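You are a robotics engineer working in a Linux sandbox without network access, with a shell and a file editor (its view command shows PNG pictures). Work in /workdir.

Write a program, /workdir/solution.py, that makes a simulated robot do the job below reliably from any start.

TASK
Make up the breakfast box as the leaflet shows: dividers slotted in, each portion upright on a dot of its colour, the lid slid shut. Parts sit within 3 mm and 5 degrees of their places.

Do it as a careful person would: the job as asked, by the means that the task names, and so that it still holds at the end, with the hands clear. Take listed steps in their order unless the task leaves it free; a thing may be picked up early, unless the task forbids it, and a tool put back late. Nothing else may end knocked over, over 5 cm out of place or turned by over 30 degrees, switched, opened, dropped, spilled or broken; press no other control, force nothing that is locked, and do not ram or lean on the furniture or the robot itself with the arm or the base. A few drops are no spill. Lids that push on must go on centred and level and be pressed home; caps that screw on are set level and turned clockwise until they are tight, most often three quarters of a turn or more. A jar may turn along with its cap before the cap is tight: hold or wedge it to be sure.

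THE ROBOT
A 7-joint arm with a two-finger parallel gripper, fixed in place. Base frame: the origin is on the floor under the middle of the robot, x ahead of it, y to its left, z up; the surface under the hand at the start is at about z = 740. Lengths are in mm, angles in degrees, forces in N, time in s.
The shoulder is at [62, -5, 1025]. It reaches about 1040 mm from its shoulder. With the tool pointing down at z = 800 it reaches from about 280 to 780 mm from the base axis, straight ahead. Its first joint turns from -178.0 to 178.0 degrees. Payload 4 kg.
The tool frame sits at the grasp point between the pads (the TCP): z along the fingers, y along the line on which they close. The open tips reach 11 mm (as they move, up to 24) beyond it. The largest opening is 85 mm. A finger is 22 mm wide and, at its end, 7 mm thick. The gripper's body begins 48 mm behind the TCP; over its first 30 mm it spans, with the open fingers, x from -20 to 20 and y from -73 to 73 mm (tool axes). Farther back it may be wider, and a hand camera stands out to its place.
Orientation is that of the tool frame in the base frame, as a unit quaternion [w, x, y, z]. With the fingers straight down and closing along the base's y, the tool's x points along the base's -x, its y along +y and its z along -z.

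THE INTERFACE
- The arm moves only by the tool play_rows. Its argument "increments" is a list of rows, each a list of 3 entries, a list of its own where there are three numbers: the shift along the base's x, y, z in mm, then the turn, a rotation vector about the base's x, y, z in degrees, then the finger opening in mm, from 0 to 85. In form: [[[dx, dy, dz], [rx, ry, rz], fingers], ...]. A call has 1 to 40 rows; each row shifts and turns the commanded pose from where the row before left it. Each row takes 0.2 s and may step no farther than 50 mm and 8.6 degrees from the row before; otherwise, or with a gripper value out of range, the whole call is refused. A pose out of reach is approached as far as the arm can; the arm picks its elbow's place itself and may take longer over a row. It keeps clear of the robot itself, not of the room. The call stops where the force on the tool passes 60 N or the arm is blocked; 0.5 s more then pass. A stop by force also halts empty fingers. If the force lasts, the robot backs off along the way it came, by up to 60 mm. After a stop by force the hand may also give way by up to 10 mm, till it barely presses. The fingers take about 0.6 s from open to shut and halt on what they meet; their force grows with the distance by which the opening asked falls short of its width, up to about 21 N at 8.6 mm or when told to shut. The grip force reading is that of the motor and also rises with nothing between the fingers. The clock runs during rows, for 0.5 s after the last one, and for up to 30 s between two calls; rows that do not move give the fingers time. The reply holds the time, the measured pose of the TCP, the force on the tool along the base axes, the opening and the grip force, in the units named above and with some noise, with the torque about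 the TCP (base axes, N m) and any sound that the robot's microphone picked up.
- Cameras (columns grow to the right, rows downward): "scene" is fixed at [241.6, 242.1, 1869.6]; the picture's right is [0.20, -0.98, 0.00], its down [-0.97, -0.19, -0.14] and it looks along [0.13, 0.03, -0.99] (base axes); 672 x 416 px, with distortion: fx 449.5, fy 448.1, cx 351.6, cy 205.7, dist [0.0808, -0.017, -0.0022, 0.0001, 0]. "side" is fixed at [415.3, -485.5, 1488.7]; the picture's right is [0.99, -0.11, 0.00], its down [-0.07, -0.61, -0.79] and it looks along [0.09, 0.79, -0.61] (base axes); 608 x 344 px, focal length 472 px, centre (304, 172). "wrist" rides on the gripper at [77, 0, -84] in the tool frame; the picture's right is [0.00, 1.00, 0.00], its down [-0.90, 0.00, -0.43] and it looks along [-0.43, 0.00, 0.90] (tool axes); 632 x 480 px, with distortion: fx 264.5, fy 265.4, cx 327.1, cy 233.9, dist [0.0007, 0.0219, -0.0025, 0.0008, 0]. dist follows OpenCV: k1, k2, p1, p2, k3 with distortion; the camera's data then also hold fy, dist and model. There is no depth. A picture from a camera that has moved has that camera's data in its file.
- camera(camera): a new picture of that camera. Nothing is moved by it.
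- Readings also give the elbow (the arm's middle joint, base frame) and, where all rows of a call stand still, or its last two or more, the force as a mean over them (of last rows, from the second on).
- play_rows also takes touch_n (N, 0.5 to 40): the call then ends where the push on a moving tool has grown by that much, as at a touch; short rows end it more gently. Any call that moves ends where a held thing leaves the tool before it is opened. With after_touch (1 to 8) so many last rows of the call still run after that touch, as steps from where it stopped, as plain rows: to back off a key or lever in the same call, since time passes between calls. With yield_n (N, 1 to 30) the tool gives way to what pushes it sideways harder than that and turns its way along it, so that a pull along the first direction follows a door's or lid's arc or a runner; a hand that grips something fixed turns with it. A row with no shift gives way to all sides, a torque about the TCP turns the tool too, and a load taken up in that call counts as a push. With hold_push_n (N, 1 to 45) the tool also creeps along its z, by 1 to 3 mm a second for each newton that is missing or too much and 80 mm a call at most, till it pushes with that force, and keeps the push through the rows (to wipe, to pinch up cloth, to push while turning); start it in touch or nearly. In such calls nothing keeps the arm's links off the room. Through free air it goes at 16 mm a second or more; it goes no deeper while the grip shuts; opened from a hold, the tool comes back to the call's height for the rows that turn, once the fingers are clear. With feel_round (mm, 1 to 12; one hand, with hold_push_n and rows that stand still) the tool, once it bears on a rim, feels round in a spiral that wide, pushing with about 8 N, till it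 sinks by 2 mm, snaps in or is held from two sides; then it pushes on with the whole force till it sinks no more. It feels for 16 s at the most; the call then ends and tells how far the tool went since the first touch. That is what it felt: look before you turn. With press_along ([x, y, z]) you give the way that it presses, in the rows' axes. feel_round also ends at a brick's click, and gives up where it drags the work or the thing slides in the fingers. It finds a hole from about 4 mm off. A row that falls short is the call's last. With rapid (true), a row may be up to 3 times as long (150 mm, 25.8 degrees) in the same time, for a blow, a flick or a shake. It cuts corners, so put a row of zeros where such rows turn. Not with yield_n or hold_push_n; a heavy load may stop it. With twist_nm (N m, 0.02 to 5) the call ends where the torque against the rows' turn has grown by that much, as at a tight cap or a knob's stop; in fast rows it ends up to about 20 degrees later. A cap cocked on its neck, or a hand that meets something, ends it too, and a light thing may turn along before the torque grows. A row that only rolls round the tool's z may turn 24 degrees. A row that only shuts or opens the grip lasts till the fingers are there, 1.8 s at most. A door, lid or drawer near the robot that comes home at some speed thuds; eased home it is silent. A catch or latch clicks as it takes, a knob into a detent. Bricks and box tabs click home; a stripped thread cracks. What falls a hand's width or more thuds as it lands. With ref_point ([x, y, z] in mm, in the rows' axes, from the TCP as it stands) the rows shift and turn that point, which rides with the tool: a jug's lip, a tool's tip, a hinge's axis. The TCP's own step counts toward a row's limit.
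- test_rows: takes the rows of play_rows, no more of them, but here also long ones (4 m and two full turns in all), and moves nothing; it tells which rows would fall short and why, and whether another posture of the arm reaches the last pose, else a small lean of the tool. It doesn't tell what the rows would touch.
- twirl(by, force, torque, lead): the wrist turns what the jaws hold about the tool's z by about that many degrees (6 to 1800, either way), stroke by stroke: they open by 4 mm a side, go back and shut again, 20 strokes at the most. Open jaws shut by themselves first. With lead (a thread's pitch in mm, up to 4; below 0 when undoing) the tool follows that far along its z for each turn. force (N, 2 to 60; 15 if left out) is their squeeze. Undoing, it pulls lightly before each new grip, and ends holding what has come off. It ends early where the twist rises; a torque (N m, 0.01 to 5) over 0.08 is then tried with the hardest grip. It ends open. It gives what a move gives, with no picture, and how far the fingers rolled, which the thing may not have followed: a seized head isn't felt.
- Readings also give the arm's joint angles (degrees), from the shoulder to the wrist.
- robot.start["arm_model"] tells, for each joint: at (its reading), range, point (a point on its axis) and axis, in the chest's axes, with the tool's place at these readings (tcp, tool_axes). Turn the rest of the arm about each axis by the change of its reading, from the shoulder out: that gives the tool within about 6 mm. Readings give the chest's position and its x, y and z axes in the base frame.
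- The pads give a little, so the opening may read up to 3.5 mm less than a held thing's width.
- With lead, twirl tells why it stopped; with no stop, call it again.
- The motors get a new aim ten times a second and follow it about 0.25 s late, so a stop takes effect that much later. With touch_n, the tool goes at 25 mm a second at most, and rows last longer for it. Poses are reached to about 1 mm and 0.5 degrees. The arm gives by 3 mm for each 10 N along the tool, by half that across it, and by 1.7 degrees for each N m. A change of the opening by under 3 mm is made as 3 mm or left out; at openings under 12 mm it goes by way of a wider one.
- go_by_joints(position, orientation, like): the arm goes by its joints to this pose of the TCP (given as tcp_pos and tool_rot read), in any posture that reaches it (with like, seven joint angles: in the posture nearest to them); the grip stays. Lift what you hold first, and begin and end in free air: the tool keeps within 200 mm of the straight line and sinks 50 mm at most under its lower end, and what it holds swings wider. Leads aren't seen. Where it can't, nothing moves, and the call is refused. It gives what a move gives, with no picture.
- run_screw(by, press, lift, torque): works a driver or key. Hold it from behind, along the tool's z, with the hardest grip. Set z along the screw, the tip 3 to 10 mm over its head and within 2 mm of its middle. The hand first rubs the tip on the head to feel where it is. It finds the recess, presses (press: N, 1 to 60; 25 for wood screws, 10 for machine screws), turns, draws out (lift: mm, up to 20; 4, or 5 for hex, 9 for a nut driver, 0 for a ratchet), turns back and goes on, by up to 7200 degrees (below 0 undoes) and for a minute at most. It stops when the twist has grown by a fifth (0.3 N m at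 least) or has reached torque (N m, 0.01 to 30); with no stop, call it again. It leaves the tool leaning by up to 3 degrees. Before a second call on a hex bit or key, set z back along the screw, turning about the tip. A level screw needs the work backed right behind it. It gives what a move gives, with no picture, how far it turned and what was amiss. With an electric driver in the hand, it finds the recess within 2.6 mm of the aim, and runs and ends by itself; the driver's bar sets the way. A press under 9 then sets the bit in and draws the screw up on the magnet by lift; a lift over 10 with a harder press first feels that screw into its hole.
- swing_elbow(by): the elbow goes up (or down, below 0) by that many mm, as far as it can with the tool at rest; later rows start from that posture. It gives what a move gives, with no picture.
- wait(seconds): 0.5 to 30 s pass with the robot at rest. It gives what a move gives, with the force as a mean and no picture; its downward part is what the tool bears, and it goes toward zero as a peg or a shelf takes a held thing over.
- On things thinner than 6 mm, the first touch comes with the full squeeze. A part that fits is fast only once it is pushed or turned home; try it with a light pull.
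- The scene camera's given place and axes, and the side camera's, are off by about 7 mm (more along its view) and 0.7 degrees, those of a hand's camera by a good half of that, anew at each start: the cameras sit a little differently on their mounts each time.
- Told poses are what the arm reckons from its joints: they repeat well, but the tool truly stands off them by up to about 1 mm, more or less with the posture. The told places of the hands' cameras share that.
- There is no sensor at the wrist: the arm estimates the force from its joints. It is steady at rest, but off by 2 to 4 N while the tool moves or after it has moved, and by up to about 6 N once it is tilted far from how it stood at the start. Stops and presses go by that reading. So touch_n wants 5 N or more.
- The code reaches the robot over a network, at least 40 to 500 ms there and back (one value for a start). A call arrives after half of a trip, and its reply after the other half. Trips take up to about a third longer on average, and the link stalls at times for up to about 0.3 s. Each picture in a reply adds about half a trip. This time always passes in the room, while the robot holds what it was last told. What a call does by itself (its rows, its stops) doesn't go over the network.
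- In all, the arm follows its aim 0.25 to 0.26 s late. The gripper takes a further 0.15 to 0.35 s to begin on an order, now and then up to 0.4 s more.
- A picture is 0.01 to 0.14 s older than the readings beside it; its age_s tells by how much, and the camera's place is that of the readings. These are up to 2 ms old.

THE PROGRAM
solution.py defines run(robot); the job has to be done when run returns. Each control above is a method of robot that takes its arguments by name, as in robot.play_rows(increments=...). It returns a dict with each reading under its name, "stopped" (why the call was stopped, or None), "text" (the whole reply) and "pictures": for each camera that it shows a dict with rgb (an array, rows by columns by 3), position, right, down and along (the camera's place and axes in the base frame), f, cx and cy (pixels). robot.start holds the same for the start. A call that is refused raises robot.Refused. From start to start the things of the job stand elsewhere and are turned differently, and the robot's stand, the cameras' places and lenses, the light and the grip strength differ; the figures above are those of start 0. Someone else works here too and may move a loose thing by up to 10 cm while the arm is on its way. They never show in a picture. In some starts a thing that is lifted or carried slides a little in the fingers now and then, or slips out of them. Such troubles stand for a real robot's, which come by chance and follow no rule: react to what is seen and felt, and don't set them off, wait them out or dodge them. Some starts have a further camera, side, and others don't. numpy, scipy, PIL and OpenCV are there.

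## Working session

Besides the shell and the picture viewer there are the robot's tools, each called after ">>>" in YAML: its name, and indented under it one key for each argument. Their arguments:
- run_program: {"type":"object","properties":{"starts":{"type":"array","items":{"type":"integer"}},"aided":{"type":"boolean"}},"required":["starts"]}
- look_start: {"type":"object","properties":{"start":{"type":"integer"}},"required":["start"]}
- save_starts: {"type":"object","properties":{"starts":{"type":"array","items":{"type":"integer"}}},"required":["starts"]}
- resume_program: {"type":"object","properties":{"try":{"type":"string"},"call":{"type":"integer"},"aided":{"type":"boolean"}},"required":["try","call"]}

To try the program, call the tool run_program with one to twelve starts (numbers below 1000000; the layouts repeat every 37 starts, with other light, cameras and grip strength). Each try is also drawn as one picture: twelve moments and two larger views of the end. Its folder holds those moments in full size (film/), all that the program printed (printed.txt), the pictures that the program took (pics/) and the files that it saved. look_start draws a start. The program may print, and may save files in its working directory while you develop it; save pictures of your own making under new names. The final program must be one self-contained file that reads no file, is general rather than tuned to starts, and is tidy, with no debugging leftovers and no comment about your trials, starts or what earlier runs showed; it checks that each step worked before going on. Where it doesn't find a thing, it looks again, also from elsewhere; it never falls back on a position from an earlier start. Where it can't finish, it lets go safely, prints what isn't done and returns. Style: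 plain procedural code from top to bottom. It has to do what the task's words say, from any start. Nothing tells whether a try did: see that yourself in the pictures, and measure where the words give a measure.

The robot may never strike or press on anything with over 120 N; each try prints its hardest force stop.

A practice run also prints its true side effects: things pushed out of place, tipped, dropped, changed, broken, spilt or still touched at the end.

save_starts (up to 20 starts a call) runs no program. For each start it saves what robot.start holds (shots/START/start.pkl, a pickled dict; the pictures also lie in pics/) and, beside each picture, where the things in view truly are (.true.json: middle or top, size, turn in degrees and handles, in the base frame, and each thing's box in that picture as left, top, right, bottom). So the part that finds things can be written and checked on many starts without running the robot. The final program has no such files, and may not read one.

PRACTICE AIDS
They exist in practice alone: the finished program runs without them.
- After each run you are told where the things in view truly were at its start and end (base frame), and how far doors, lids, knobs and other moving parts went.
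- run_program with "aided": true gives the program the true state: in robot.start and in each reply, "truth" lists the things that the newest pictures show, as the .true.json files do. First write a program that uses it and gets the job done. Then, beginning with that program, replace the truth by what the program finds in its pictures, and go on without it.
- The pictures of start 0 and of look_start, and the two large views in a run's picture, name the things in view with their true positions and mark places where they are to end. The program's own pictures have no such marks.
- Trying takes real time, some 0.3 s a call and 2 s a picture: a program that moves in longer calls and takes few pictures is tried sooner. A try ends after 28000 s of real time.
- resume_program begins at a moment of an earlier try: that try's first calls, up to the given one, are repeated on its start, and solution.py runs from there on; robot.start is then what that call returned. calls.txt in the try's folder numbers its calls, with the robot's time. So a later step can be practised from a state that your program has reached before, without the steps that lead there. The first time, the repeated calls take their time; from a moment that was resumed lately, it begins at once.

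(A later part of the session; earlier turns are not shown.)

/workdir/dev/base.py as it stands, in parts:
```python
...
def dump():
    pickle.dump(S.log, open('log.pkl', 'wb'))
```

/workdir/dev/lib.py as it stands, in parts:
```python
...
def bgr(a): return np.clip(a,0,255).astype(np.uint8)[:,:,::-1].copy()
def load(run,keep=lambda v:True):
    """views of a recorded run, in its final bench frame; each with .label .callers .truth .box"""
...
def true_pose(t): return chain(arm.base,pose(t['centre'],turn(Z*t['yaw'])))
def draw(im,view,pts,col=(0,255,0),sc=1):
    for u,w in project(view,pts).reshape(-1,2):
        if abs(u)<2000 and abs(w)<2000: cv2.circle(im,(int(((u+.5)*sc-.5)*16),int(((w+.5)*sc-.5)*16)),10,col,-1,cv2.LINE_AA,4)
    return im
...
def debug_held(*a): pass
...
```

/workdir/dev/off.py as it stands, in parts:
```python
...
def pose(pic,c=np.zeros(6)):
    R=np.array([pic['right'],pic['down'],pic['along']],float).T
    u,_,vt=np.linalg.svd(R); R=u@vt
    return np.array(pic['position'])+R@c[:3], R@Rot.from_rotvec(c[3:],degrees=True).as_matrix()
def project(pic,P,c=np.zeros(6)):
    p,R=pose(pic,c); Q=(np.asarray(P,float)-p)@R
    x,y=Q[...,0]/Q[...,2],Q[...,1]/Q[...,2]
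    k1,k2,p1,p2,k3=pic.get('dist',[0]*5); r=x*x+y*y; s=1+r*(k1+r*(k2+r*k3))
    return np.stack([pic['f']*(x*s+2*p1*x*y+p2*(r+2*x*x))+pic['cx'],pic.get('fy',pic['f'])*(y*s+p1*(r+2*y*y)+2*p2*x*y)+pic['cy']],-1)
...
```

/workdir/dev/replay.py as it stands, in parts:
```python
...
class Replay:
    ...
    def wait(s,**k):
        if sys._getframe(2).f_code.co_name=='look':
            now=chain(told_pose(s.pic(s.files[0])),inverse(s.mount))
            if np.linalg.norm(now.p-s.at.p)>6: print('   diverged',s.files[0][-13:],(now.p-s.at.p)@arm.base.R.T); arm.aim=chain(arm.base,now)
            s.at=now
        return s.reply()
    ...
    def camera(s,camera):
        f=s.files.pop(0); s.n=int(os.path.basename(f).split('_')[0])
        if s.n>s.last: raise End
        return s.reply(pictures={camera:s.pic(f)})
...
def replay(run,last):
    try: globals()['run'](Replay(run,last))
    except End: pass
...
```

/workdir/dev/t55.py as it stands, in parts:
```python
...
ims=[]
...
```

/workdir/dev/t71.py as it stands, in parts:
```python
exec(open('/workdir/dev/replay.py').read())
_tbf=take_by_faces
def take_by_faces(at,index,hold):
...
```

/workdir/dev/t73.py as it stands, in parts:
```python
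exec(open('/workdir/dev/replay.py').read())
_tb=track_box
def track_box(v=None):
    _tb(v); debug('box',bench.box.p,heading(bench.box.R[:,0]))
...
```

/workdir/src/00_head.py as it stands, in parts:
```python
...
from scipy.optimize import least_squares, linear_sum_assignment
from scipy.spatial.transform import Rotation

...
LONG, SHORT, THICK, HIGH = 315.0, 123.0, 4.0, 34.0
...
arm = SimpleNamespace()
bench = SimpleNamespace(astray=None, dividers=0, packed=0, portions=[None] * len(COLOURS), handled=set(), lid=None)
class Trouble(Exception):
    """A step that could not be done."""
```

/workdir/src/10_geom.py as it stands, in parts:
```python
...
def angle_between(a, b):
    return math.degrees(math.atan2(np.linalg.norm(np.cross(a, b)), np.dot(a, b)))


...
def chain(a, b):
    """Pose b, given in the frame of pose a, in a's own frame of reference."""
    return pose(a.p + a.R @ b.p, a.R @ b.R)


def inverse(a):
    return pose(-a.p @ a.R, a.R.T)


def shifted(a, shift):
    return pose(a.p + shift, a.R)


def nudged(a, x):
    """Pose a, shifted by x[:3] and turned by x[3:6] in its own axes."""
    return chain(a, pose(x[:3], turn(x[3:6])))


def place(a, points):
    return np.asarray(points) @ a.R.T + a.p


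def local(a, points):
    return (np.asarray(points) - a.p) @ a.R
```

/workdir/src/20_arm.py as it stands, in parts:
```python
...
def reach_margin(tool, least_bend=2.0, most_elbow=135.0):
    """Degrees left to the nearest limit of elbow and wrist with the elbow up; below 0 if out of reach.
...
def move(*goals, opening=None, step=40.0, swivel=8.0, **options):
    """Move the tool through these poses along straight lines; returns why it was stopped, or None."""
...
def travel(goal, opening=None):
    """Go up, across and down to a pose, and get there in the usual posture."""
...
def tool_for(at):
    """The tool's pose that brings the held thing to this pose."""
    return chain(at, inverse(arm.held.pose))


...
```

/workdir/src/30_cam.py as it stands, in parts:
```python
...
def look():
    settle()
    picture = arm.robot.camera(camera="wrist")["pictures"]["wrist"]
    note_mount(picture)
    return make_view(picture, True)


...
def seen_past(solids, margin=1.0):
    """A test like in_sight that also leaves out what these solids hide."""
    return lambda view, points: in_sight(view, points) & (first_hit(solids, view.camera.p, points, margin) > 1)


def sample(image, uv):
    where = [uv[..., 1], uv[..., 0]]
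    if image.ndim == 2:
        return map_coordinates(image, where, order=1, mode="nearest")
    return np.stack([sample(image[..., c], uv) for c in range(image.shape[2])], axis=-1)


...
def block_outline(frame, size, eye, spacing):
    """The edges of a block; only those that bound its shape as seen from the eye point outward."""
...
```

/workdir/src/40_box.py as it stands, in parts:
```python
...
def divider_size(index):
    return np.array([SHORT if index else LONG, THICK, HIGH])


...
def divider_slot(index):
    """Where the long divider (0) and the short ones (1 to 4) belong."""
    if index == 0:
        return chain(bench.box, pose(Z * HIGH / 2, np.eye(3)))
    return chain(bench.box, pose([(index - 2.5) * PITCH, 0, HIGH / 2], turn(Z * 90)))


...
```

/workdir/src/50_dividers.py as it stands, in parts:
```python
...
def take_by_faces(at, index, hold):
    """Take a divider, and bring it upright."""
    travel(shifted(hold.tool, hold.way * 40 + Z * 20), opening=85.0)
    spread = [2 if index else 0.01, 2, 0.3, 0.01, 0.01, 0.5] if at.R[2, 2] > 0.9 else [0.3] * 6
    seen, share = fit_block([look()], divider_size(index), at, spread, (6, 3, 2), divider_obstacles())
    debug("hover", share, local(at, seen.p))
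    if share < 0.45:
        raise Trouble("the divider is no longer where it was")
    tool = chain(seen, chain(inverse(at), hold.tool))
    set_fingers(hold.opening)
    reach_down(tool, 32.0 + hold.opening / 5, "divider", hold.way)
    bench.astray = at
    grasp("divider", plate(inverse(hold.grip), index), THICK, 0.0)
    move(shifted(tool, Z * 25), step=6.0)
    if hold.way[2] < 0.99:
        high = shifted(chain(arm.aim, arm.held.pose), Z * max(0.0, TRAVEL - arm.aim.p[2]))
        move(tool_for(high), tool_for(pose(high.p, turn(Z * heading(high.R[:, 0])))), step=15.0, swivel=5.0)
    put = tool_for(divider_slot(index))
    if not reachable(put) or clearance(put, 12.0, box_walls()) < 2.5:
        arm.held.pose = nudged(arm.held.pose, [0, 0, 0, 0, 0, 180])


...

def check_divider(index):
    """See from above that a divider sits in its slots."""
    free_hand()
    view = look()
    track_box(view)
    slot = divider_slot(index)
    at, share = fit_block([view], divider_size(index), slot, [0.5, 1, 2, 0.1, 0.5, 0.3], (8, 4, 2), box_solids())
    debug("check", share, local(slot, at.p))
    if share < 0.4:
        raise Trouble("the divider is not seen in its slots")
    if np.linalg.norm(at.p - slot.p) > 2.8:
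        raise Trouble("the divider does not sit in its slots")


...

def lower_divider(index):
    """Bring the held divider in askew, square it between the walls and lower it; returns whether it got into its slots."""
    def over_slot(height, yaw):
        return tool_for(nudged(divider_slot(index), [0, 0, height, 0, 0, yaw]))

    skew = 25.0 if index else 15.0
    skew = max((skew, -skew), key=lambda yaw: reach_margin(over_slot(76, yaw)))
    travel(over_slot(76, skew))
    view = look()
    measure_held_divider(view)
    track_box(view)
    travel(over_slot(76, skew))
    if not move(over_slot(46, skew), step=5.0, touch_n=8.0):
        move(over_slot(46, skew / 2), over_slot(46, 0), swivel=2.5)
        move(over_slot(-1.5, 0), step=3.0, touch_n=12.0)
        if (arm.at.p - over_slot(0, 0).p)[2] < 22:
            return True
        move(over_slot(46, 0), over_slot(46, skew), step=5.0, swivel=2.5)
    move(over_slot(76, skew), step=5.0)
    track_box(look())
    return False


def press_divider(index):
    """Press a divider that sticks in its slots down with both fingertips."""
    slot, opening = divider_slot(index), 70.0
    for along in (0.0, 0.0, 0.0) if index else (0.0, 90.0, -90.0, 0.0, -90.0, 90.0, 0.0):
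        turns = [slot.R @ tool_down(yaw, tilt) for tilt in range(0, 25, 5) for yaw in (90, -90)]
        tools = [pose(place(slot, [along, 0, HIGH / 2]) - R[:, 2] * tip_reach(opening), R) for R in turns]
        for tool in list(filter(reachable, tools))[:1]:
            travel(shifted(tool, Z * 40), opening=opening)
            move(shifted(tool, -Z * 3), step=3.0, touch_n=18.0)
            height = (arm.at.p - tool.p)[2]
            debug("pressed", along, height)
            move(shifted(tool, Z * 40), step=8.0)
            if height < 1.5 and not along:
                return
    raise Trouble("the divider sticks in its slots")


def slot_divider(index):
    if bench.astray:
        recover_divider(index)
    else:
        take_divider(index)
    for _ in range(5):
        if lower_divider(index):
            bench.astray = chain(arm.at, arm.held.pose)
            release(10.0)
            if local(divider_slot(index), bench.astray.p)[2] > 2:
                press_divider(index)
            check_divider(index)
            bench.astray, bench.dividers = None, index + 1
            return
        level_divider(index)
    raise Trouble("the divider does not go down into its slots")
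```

View /workdir/runs/052_start1009/film.png

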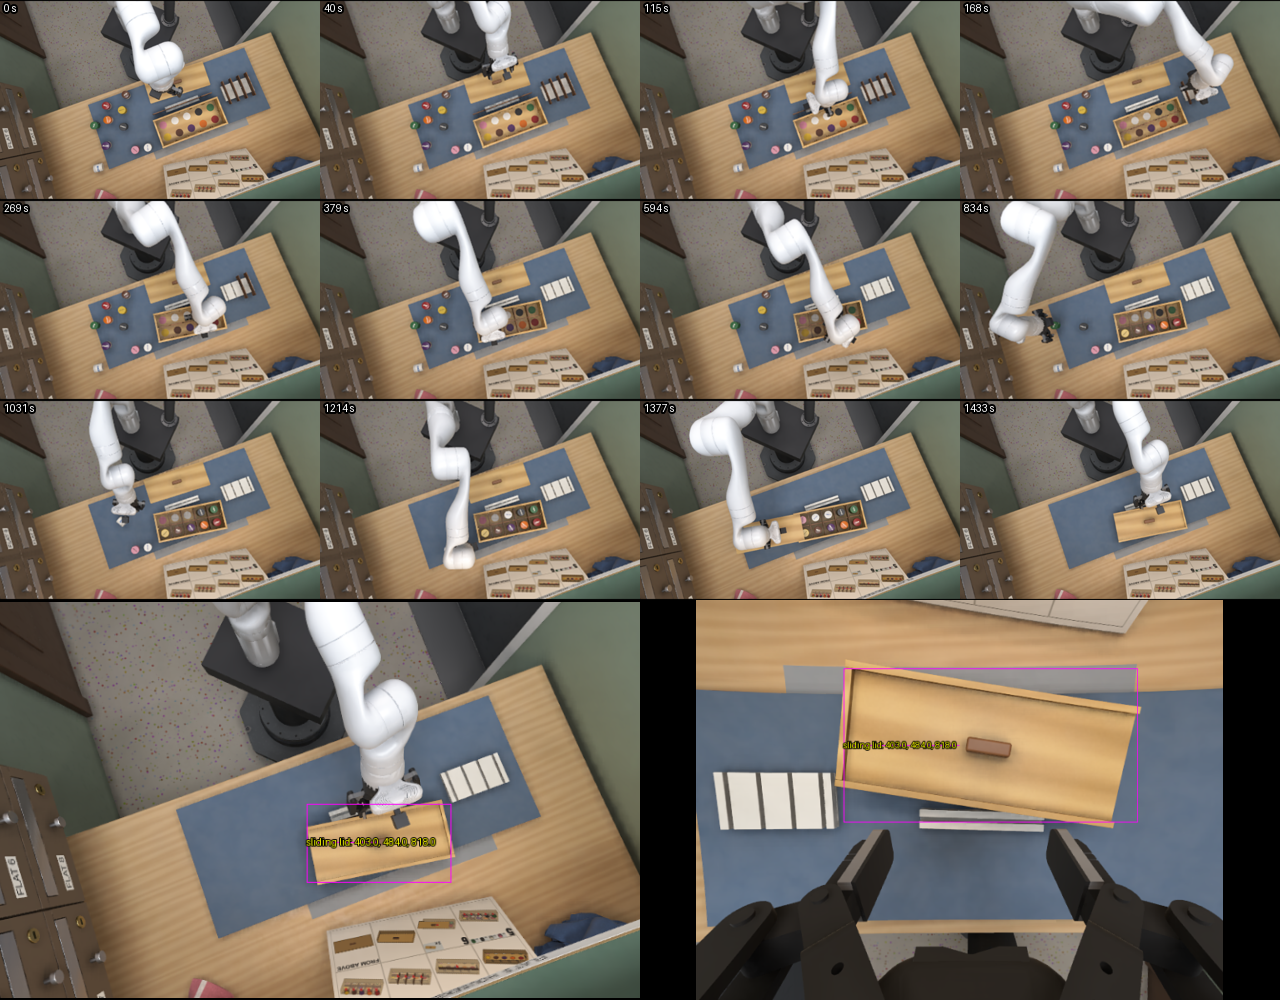

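```bash
cd /workdir && cat > dev/t74.py <<'EOF'
exec(open('/workdir/dev/replay.py').read())
# collect views of held short dividers and hover views from a clean run
OUT=[];HOV=[]
_m=measure_held_divider
def measure_held_divider(view):
    if arm.held.half[0]<100: OUT.append((sys.argv[1],arm.robot.n,view,arm.held.pose))
    _m(view)
_fb=fit_block
def fit_block(views,size,at,spread,reaches,hiding=()):
    r=_fb(views,size,at,spread,reaches,hiding)
    if sys._getframe(1).f_code.co_name=='take_by_faces': HOV.append((sys.argv[1],arm.robot.n,views[0],size,at,spread,hiding,r[1]))
    return r
def debug(*a): pass
def print(*a):
    if 'diverged' in a[0] and 'level' not in str(a) and arm.robot.n!=217: raise End
def survey():
    for _ in range(4): look()
    bench.portions=[None]*10
_w=Replay.wait
def pack(i): raise End
del survey
exec(open('/workdir/src/60_portion_sight.py').read())
replay(sys.argv[1],400)
for o in OUT+HOV: o[2].maps=None; o[2].rgb=o[2].rgb.astype(np.uint8)
pickle.dump((OUT,HOV),open(f'/tmp/held_{sys.argv[1]}.pkl','wb'))
sys.stdout.write(f"{sys.argv[1]} {[o[1] for o in OUT]} {[round(float(h[-1]),2) for h in HOV]}\n")
EOF
time (for s in 1001 1002 1003 1004 1005 1006 1007 1008 1009 1010; do echo 052_start$s; done | OMP_NUM_THREADS=1 xargs -P2 -n1 python3 dev/t74.py)
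```

```text
052_start1002 [115, 146, 177, 207] [0.72, 0.77, 0.81, 0.83, 0.67]
052_start1004 [112, 143, 173] [0.77, 0.82, 0.76, 0.83, 0.82]
052_start1003 [230, 259, 288, 317] [0.66, 0.45, 0.45, 0.45, 0.46, 0.47, 0.51, 0.54]
052_start1009 [114, 145] [0.7, 0.5, 0.72]Traceback (most recent call last):
  File "/workdir/dev/t74.py", line 23, in <module>
    replay(sys.argv[1],400)
    ~~~~~~^^^^^^^^^^^^^^^^^
  File "<string>", line 44, in replay
  File "<string>", line 8, in __init__
FileNotFoundError: [Errno 2] No such file or directory: '/workdir/shots/1001/start.pkl'
Traceback (most recent call last):
  File "/workdir/dev/t74.py", line 23, in <module>
    replay(sys.argv[1],400)
    ~~~~~~^^^^^^^^^^^^^^^^^
  File "<string>", line 44, in replay
  File "<string>", line 8, in __init__
FileNotFoundError: [Errno 2] No such file or directory: '/workdir/shots/1005/start.pkl'
Traceback (most recent call last):
  File "/workdir/dev/t74.py", line 23, in <module>
    replay(sys.argv[1],400)
    ~~~~~~^^^^^^^^^^^^^^^^^
  File "<string>", line 44, in replay
  File "<string>", line 8, in __init__
FileNotFoundError: [Errno 2] No such file or directory: '/workdir/shots/1006/start.pkl'
Traceback (most recent call last):
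  File "/workdir/dev/t74.py", line 23, in <module>
    replay(sys.argv[1],400)
    ~~~~~~^^^^^^^^^^^^^^^^^
  File "<string>", line 44, in replay
  File "<string>", line 8, in __init__
FileNotFoundError: [Errno 2] No such file or directory: '/workdir/shots/1007/start.pkl'
Traceback (most recent call last):
  File "/workdir/dev/t74.py", line 23, in <module>
    replay(sys.argv[1],400)
    ~~~~~~^^^^^^^^^^^^^^^^^
  File "<string>", line 44, in replay
  File "<string>", line 8, in __init__
FileNotFoundError: [Errno 2] No such file or directory: '/workdir/shots/1008/start.pkl'
Traceback (most recent call last):
  File "/workdir/dev/t74.py", line 23, in <module>
    replay(sys.argv[1],400)
    ~~~~~~^^^^^^^^^^^^^^^^^
  File "<string>", line 44, in replay
  File "<string>", line 8, in __init__
FileNotFoundError: [Errno 2] No such file or directory: '/workdir/shots/1010/start.pkl'

real	1m32.590s
user	2m43.083s
sys	0m7.998s
```

>>> save_starts:
  starts: [1001,1005,1006,1007,1008,1010]

```text
shots/1001: start.pkl, pics/000_scene.true.json, pics/000_wrist.true.json, pics/000_side.true.json
shots/1005: start.pkl, pics/000_scene.true.json, pics/000_wrist.true.json, pics/000_side.true.json
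shots/1006: start.pkl, pics/000_scene.true.json, pics/000_wrist.true.json, pics/000_side.true.json
shots/1007: start.pkl, pics/000_scene.true.json, pics/000_wrist.true.json, pics/000_side.true.json
shots/1008: start.pkl, pics/000_scene.true.json, pics/000_wrist.true.json, pics/000_side.true.json
shots/1010: start.pkl, pics/000_scene.true.json, pics/000_wrist.true.json, pics/000_side.true.json
```

```bash
cd /workdir && (for s in 1001 1005 1006 1007 1008 1010; do echo 052_start$s; done | OMP_NUM_THREADS=1 xargs -P2 -n1 python3 dev/t74.py 2>&1 | tail -8)
cat > dev/t75.py <<'EOF'
exec(open('/workdir/dev/lib.py').read())
# all views of held short dividers, from recorded runs too
ALL=[]
for f in sorted(glob.glob('/tmp/held_*.pkl')): ALL+=[(r[9:],n,v,h,None) for r,n,v,h in pickle.load(open(f,'rb'))[0]]
for folder in sorted(glob.glob('/workdir/runs/040_*')+glob.glob('/workdir/runs/048_*')+glob.glob('/workdir/runs/051_*')):
    run=os.path.basename(folder); k=lambda v:'lower_divider' in v.callers[:2] and v.held and v.held.half[0]<100
    for v in filter(k,load(run,k)):
        T=[true_pose(t) for t in v.truth or [] if 'divider' in t['name']]; c=chain(v.tool,v.held.pose)
        T=[local(v.tool,t.p) for t in T if np.linalg.norm(t.p-c.p)<25]
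        v.rgb=v.rgb.astype(np.uint8); ALL.append((run[:3]+run[9:],v.n,v,v.held.pose,T[0] if T else None))
pickle.dump(ALL,open('/tmp/allheld.pkl','wb')); print(len(ALL))
for r,n,v,h,t in ALL:
    if t is not None and np.linalg.norm(t-h.p)>2.5: print(r,n,h.p,t-h.p)
EOF
python3 dev/t75.py
```

```text
052_start1005 [113, 144, 175, 205] [0.67, 0.47, 0.71, 0.74, 0.81]
052_start1001 [117, 148, 179, 209] [0.69, 0.8, 0.65, 0.69, 0.69]
052_start1006 [112, 143, 173, 203] [0.76, 0.65, 0.8, 0.82, 0.82]
052_start1007 [114, 145, 175, 205] [0.56, 0.53, 0.72, 0.87, 0.71]
052_start1008 [113, 144, 174, 204] [0.61, 0.67, 0.65, 0.65, 0.89]
052_start1010 [114, 145, 175, 205] [0.67, 0.6, 0.71, 0.65, 0.72]Traceback (most recent call last):
  File "/workdir/dev/t75.py", line 7, in <module>
    for v in filter(k,load(run,k)):
                      ~~~~^^^^^^^
  File "<string>", line 22, in load
IndexError: list index out of range
```

```bash
cd /workdir && df -h . | tail -1; for d in runs/04*_start95 runs/05*_start95; do echo $d $(ls $d/pics | wc -l); done; sed -i "s/^    run=os.path.basename(folder);/    if len(os.listdir(folder+'\/pics') if os.path.exists(folder+'\/pics') else [])<50: continue\n    run=os.path.basename(folder);/" dev/t75.py; python3 dev/t75.py
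```

```text
/dev/vda        252G  4.5G   77G   6% /
runs/040_start95 0
runs/048_start95 268
runs/049_start95 554
runs/051_start95 652
67
048105 34 [17.    0.   22.63] [-0.16 -0.64 13.71]
048105 35 [14.15 -0.75 22.69] [0.96 0.33 9.19]ls: cannot access 'runs/040_start95/pics': No such file or directory
```

```bash
cd /workdir && cat > dev/t76.py <<'EOF'
exec(open('/workdir/dev/lib.py').read())
ALL=pickle.load(open('/tmp/allheld.pkl','rb')); ims=[]
for r,n,v,h,t in ALL:
    if (r,n) in (('048105',34),('048105',35),('1009',145),('1009',114),('1003',317),('1003',230),('1003',288),('1002',207),('1007',145)):
        im=cv2.resize(bgr(v.rgb),None,fx=3,fy=3,interpolation=cv2.INTER_CUBIC)
        o=block_outline(chain(v.tool,h),divider_size(1),v.camera.p,4.0); draw(im,v,o[0][o[2].any(axis=1)],sc=3)
        x=int(project(v,v.tool.p)[0]*3); im=im[200:1300,x-100:x+100].copy(); cv2.putText(im,f'{r}/{n}',(5,20),0,0.6,(0,255,0),2); ims.append(im)
cv2.imwrite('v/a.png',np.hstack(ims))
EOF
python3 dev/t76.py
```

```text
(no output)
```

View /workdir/v/a.png

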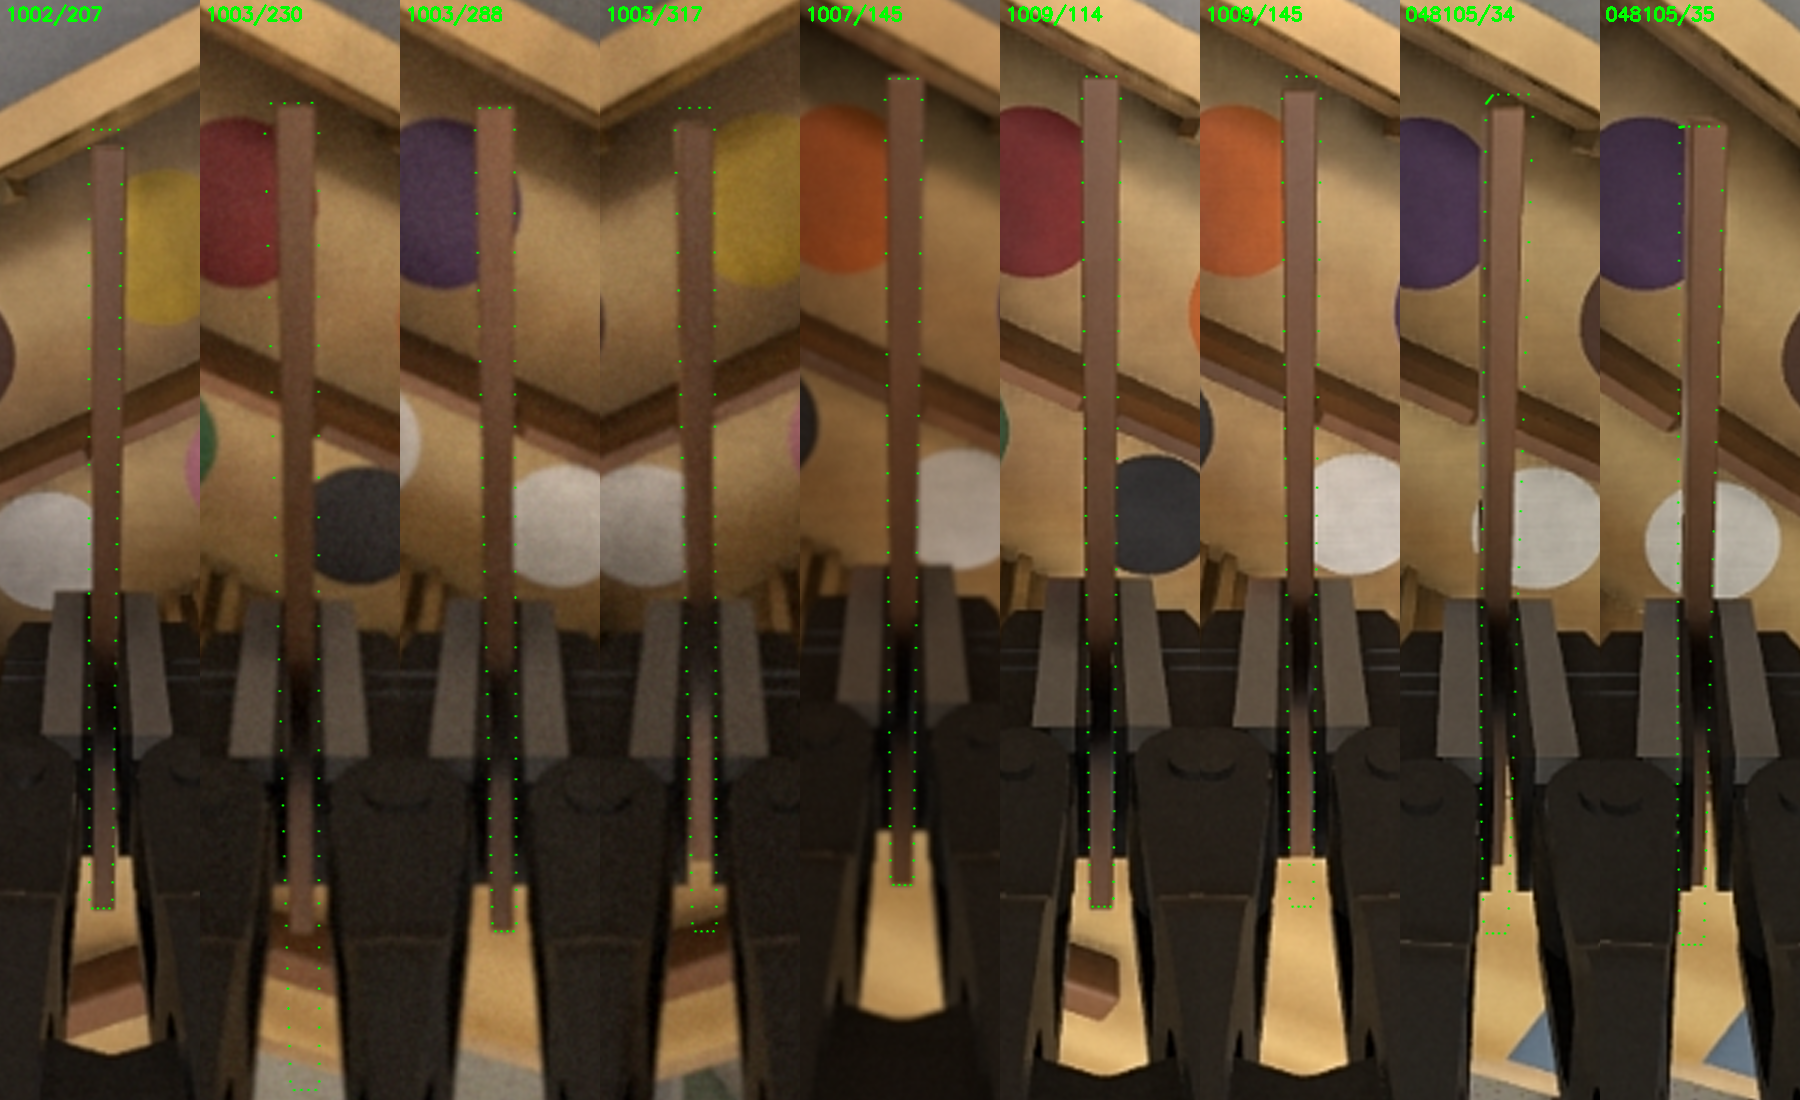

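```bash
cd /workdir && cp -r src src_bak6 && python3 - <<'EOF'
import re
p='src/50_dividers.py'; s=open(p).read()
old=s[s.index('def measure_held_divider'):s.index('def check_divider')]
new='''def top_end(view, at, side, nearest, farthest):
    """How far a short divider's top edge is seen to end beyond where it should, within this range; 0 if unclear.

    The top is plain, so going outward along it, the first step in colour is its end.
    """
    beyond = np.arange(nearest, farthest, 0.2)
    points = place(at, [[(side * (SHORT / 2 + more), across, HIGH / 2) for across in np.linspace(-0.8, 0.8, 5)]
                        for more in beyond])
    uv = project(view, points)
    per_pixel = len(beyond) / np.linalg.norm(uv[-1, 2] - uv[0, 2])
    slope = gaussian_filter1d(sample(view.rgb, uv).mean(axis=1), 1.2 * per_pixel, axis=0, order=1, mode="nearest")
    steps, _ = find_peaks(np.linalg.norm(slope, axis=1) * per_pixel, prominence=2.5)
    return beyond[steps[0]] if len(steps) else 0.0


def measure_held_divider(view, index):
    """Measure how the divider sits in the hand; returns whether it has slid down between the fingers."""
    seen, share = fit_block([view], divider_size(index), chain(view.tool, arm.held.pose),
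                            [0.01, 0.5, 0.5, 0.1, 0.5, 0.3], (8, 4, 2))
    if share < 0.3:
        raise Trouble("the divider is not seen in the hand")
    slid = False
    if index:
        ahead = np.sign(local(seen, view.camera.p)[0] - local(seen, view.tool.p)[0])
        seen = shifted(seen, seen.R[:, 0] * ahead * top_end(view, seen, ahead, -7.0, 6.0))
        slid = top_end(view, seen, -ahead, -22.0, 6.0) < -4
    debug_held(view, seen, share)
    arm.held.pose = chain(inverse(view.tool), seen)
    return slid


'''
s=s.replace(old,new); open(p,'w').write(s)
p='src/00_head.py'; s=open(p).read()
s=s.replace("from scipy.spatial","from scipy.signal import find_peaks\nfrom scipy.spatial"); open(p,'w').write(s)
EOF
cat > dev/t77.py <<'EOF'
exec(open('/workdir/dev/lib.py').read())
ALL=pickle.load(open('/tmp/allheld.pkl','rb')); ims=[]
_t=top_end; R=[]
_fp=find_peaks
def find_peaks(a,prominence):
    s,p=_fp(a,prominence=0.01); k=_fp(a,prominence=prominence)
    R.append((max([0]+[q for i,q in zip(s,p['prominences']) if not len(k[0]) or i<k[0][0]]), k[1]['prominences'][0] if len(k[0]) else 0)); return k
def top_end(*a): r=_t(*a); R[-1]=(r,*R[-1]); return r
for r,n,v,h,t in ALL:
    v.rgb=v.rgb.astype(np.float32); arm.held=SimpleNamespace(pose=h); R.clear()
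    slid=measure_held_divider(v,1)
    print(r,n,'tilt',round(angle_between(h.R[:,2],-Z)),'x',round(h.p[0]),np.round(R,1).ravel(),'SLID'*int(slid),'' if t is None else np.round(t-arm.held.pose.p,1))
EOF
python3 dev/t77.py
```

```text
1001 117 tilt 0 x 17 [  0.8   0.6  13.2 -10.    1.5   2.9] SLID 
1001 148 tilt 0 x 17 [  0.6   1.2  15.7 -10.4   0.9   2.6] SLID 
1001 179 tilt 0 x 17 [-0.4  0.6  9.  -0.   1.8 27.5]  
1001 209 tilt 0 x 17 [ 0.2  0.8  9.6 -0.6  2.5 15.2]  
1002 115 tilt 0 x 17 [ 1.8  1.1  9.3  2.2  2.1 18.6]  
1002 146 tilt 0 x 17 [ 0.6  0.4  6.4  1.   1.9 24.7]  
1002 177 tilt 0 x 17 [ 1.4  0.6 12.8  2.4  1.6 37.7]  
1002 207 tilt 5 x 17 [-1.8  0.9 11.2 -1.4  1.3 27.1]  
1003 230 tilt 0 x 17 [  0.    0.7  13.7 -21.4   0.    3.4] SLID 
1003 259 tilt 0 x 17 [ 0.4  1.1 12.2  1.2  2.  24.1]  
1003 288 tilt 0 x 17 [ 0.   1.  18.1 -0.   2.  25.3]  
1003 317 tilt 0 x 17 [ -1.2   0.8   8.8 -17.6   0.   19.2] SLID 
1004 112 tilt 0 x 17 [  0.    0.6  12.9 -10.6   0.9   3.3] SLID 
1004 143 tilt 0 x 17 [  0.    0.5   9.4 -10.8   0.5   4.5] SLID 
1004 173 tilt 10 x 17 [ 0.8  0.5 23.   0.8  1.6 47.1]  
1005 113 tilt 0 x 17 [ 0.   0.9 28.4  1.2  1.3 22.1]  
1005 144 tilt 0 x 17 [-0.2  0.5 14.4  0.6  1.8 21.2]  
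1005 175 tilt 5 x 17 [ 0.4  0.5 29.3  0.4  1.6 42.2]  
1005 205 tilt 10 x 17 [-0.2  0.6 35.1  0.4  1.3 37.4]  
1006 112 tilt 0 x 17 [-0.2  1.  13.9  1.2  1.7 47.8]  
1006 143 tilt 0 x 17 [-0.6  1.   7.6  0.8  2.  49.3]  
1006 173 tilt 0 x 17 [-0.6  0.5  8.6 -0.   1.  46.2]  
1006 203 tilt 5 x 17 [-0.8  1.4  9.6 -0.8  1.5 64.3]  
1007 114 tilt 0 x 17 [ 0.2  0.6 11.7  0.2  1.2  4.7]  
1007 145 tilt 0 x 17 [ 0.2  0.5 13.9 -0.   1.5 29.3]  
1007 175 tilt 0 x 17 [ 0.   0.8 25.5  0.6  1.  42.6]  
1007 205 tilt 0 x 17 [ 0.   0.4 18.2  0.2  1.5 20.2]  
1008 113 tilt 0 x 17 [ 0.2  0.9 10.9  1.   2.   8.2]  
1008 144 tilt 0 x 17 [  0.    1.1   8.9 -11.4   0.7   2.8] SLID 
1008 174 tilt 0 x 17 [ 0.4  1.2 13.8 -1.4  1.8 34.6]  
1008 204 tilt 5 x 17 [  0.    1.9  36.9 -11.2   1.3   3.1] SLID 
1009 114 tilt 0 x 17 [-0.2  0.5 13.3  0.8  2.  39.4]  
1009 145 tilt 0 x 17 [ -1.4   0.5  19.6 -13.    0.5  40.1] SLID 
1010 114 tilt 0 x 17 [0.2 0.8 3.3 0.4 1.2 2.8]  
1010 145 tilt 0 x 17 [ 2.   1.9  3.3  1.4  1.8 39.6]  
1010 175 tilt 0 x 17 [ 1.8  2.1  6.   2.8  1.4 46.5]  
1010 205 tilt 0 x 17 [-0.2  0.7  3.5  3.   1.2  2.9]  
048105 24 tilt 0 x 17 [ -0.4   0.2   9.3 -10.2   1.    3.4] SLID [ 0.5 -1.   0.1]
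048105 29 tilt 0 x 17 [-0.8  0.7 12.7 -0.4  1.6 42.6]  [ 0.3 -0.6 -0.2]
048105 34 tilt 0 x 17 [ -1.2   0.8  26.8 -16.8   0.1  30.3] SLID [ 1.   0.1 13.6]
048105 35 tilt 0 x 14 [  0.    0.7   9.5 -13.8   0.4  50.8] SLID [ 1.  -0.1  9.1]
048105 37 tilt 0 x 14 [ 0.4  0.7 26.   0.4  1.8 47.3]  [ 0.3 -0.9 -0.6]
048105 42 tilt 0 x 17 [-0.8  0.7 23.6 -0.4  1.7 28.4]  [ 1.  -1.2  0.2]
04851 24 tilt 0 x 17 [ 0.2  0.6  7.1  1.6  1.3 16.3]  [-0.4 -0.2 -1.3]
04851 29 tilt 0 x 17 [ 0.   0.5  9.1 -0.6  1.3 36.4]  [-0.1 -1.   0.1]
04851 34 tilt 0 x 17 [-0.2  0.6  9.8 -0.2  0.5 37.6]  [ 0.3 -1.  -0.4]
04851 39 tilt 0 x 17 [ 0.2  0.3  7.5  0.2  1.3 20.9]  [ 0.2 -0.5 -0.4]
04856 24 tilt 0 x 17 [ 0.4  1.5  7.9  1.4  1.9 11.1]  [-0.1  0.5 -1.2]
04856 29 tilt 0 x 17 [ 0.6  1.5  6.  -9.4  0.7  3. ] SLID [-0.9  0.1 -0.1]
04856 34 tilt 0 x 17 [ 0.4  1.5  9.9 -9.4  1.3  3. ] SLID [-0.6  0.5 -0. ]
04856 39 tilt 0 x 17 [ 0.   1.7 15.1  0.6  1.8 14.2]  [-0.7  0.4 -0.3]
0486 24 tilt 0 x 17 [-0.6  0.4 14.3  1.2  1.3 14.2]  [ 1.  -1.  -0.4]
0486 29 tilt 0 x 17 [-0.2  0.3 14.2  1.2  1.2 31.5]  [ 0.8 -1.4  0. ]
0486 34 tilt 5 x 17 [ 0.   0.8 12.5 -0.4  1.3 44.1]  [ 0.7 -1.3  0.5]
0486 39 tilt 10 x 17 [ 0.4  0.5 32.7  1.4  0.9 42.4]  [-0.3 -1.6 -1.1]
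04895 24 tilt 0 x 17 [-0.2  0.5 18.7  2.4  1.1 17. ]  [ 0.5  0.4 -1.1]
04895 29 tilt 0 x 17 [ 0.   0.6 21.6  1.4  1.4 48.3]  [ 0.1  0.1 -0.8]
04895 34 tilt 0 x 17 [ 0.2  1.  21.9  0.4  1.3 50.8]  [-0.4  0.6 -0.6]
04895 39 tilt 5 x 17 [ 0.   0.7 41.2  0.4  2.1 19.1]  [-0.6 -0.4 -0.8]
051105 24 tilt 0 x 17 [-0.4  0.9 14.8  0.4  2.1 25.5]  [-0.2 -0.6 -0.4]
051105 29 tilt 0 x 17 [-0.4  0.3 15.   0.6  1.5 43.9]  [-0.1 -0.7 -0.6]
051105 34 tilt 0 x 17 [-0.2  0.8 18.8 -1.   1.5 40.2]  [ 0.6 -0.2  1. ]
051105 39 tilt 0 x 17 [-0.8  0.5 22.3 -1.   1.8 18.9]  [ 1.1 -1.1  1.1]
05195 24 tilt 0 x 17 [ 0.   0.5 23.4  3.2  1.8 20.1]  [-0.1 -0.  -1.2]
05195 29 tilt 0 x 17 [ 0.   1.6 19.6  1.   1.4 51.7]  [-0.2 -0.  -1.1]
05195 34 tilt 0 x 17 [ 0.   1.2 18.9 -0.   1.6 49.2]  [ 0.1  0.5 -0.5]
05195 39 tilt 5 x 17 [-0.6  0.3 41.5 -0.   1.6 22.4]  [ 0.3  0.1 -0.6]
```

```bash
cd /workdir && python3 - <<'EOF'
p='src/50_dividers.py'; s=open(p).read()
old=s[s.index('def top_end'):s.index('def check_divider')]
new='''def top_end(view, at, side, nearest, least):
    """How far a short divider's top edge is seen to end beyond where it should; 0 if no end shows.

    Side 1 is the end under the hand camera. The top is plain, so the first step in colour along it is its end.
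    """
    beyond, end = np.arange(nearest, 6.0, 0.2), side * np.sign(view.tool.R[:, 0] @ at.R[:, 0])
    points = [[(end * (SHORT / 2 + more), across, HIGH / 2) for across in np.linspace(-0.8, 0.8, 5)] for more in beyond]
    uv = project(view, place(at, points))
    per_pixel = len(beyond) / np.linalg.norm(uv[-1, 2] - uv[0, 2])
    slope = gaussian_filter1d(sample(view.rgb, uv).mean(axis=1), 1.2 * per_pixel, axis=0, order=1, mode="nearest")
    steps, _ = find_peaks(np.linalg.norm(slope, axis=1) * per_pixel, prominence=least)
    return beyond[steps[0]] if len(steps) else 0.0


def measure_held_divider(index):
    view = look()
    seen, share = fit_block([view], divider_size(index), chain(view.tool, arm.held.pose),
                            [0.01, 0.5, 0.5, 0.1, 0.5, 0.3], (8, 4, 2))
    if share < 0.3:
        raise Trouble("the divider is not seen in the hand")
    if index:
        ahead = seen.R[:, 0] * np.sign(view.tool.R[:, 0] @ seen.R[:, 0])
        seen = shifted(seen, ahead * top_end(view, seen, 1, -7.0, 3.0))
    debug_held(view, seen, share)
    arm.held.pose = chain(inverse(view.tool), seen)


def has_slid(view):
    """Whether the held short divider has slid down: then its end behind the fingers seems to lie nearer."""
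    return top_end(view, chain(view.tool, arm.held.pose), -1, -22.0, 7.0) < -5


'''
s=s.replace(old,new)
old=s[s.index('def lower_divider'):s.index('def press_divider')]
new='''def lower_divider(index, tries):
    """Bring the held divider in askew, square it between the walls and lower it; True if it got into its slots."""
    def over_slot(height, yaw):
        return tool_for(nudged(divider_slot(index), [0, 0, height, 0, 0, yaw]))

    measure_held_divider(index)
    skew = (25.0 if index else 15.0) * (-1) ** tries
    skew = max((skew, -skew), key=lambda yaw: min(reach_margin(over_slot(76, yaw)), 3.0 if tries else np.inf))
    travel(over_slot(76, skew))
    view = look()
    if index and tries < 2 and has_slid(view):
        debug("slid")
        return False
    track_box(view)
    travel(over_slot(76, skew))
    if not move(over_slot(46, skew), step=5.0, touch_n=8.0):
        move(over_slot(46, skew / 2), over_slot(46, 0), swivel=2.5)
        move(over_slot(-1.5, 0), step=3.0, touch_n=12.0)
        if (arm.at.p - over_slot(0, 0).p)[2] < 22:
            return True
        move(over_slot(48, 0), step=5.0)
        move(over_slot(48, skew), step=5.0, swivel=2.5)
    move(over_slot(100, skew), step=5.0)
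    track_box(look())
    return False


'''
s=s.replace(old,new)
s=s.replace('''    for _ in range(5):
        if lower_divider(index):''','''    for tries in range(5):
        if lower_divider(index, tries):''')
s=s.replace('''    if share < 0.45:
        raise Trouble("the divider is no longer where it was")''','''    if share < 0.3:
        raise Trouble("the divider is no longer where it was")''')
open(p,'w').write(s)
EOF
cat > dev/t78.py <<'EOF'
exec(open('/workdir/dev/lib.py').read())
ims=[]
for f,k in (('1003',1),('1005',1),('1007',0)):
    r,n,v,size,at,spread,hid,sh=pickle.load(open(f'/tmp/held_052_start{f}.pkl','rb'))[1][k]; v.rgb=v.rgb.astype(np.float32)
    at,sh=fit_block([v],size,at,spread,(6,3,2),hid)
    im=cv2.resize(bgr(v.rgb),None,fx=3,fy=3,interpolation=cv2.INTER_CUBIC)
    o=block_outline(at,size,v.camera.p,4.0); draw(im,v,o[0][o[2].any(axis=1)&seen_past(hid)(v,o[0])],sc=3); ims.append(im[200:1100,700:1250])
cv2.imwrite('v/a.png',np.hstack(ims))
EOF
python3 dev/t78.py
```

```text
(no output)
```

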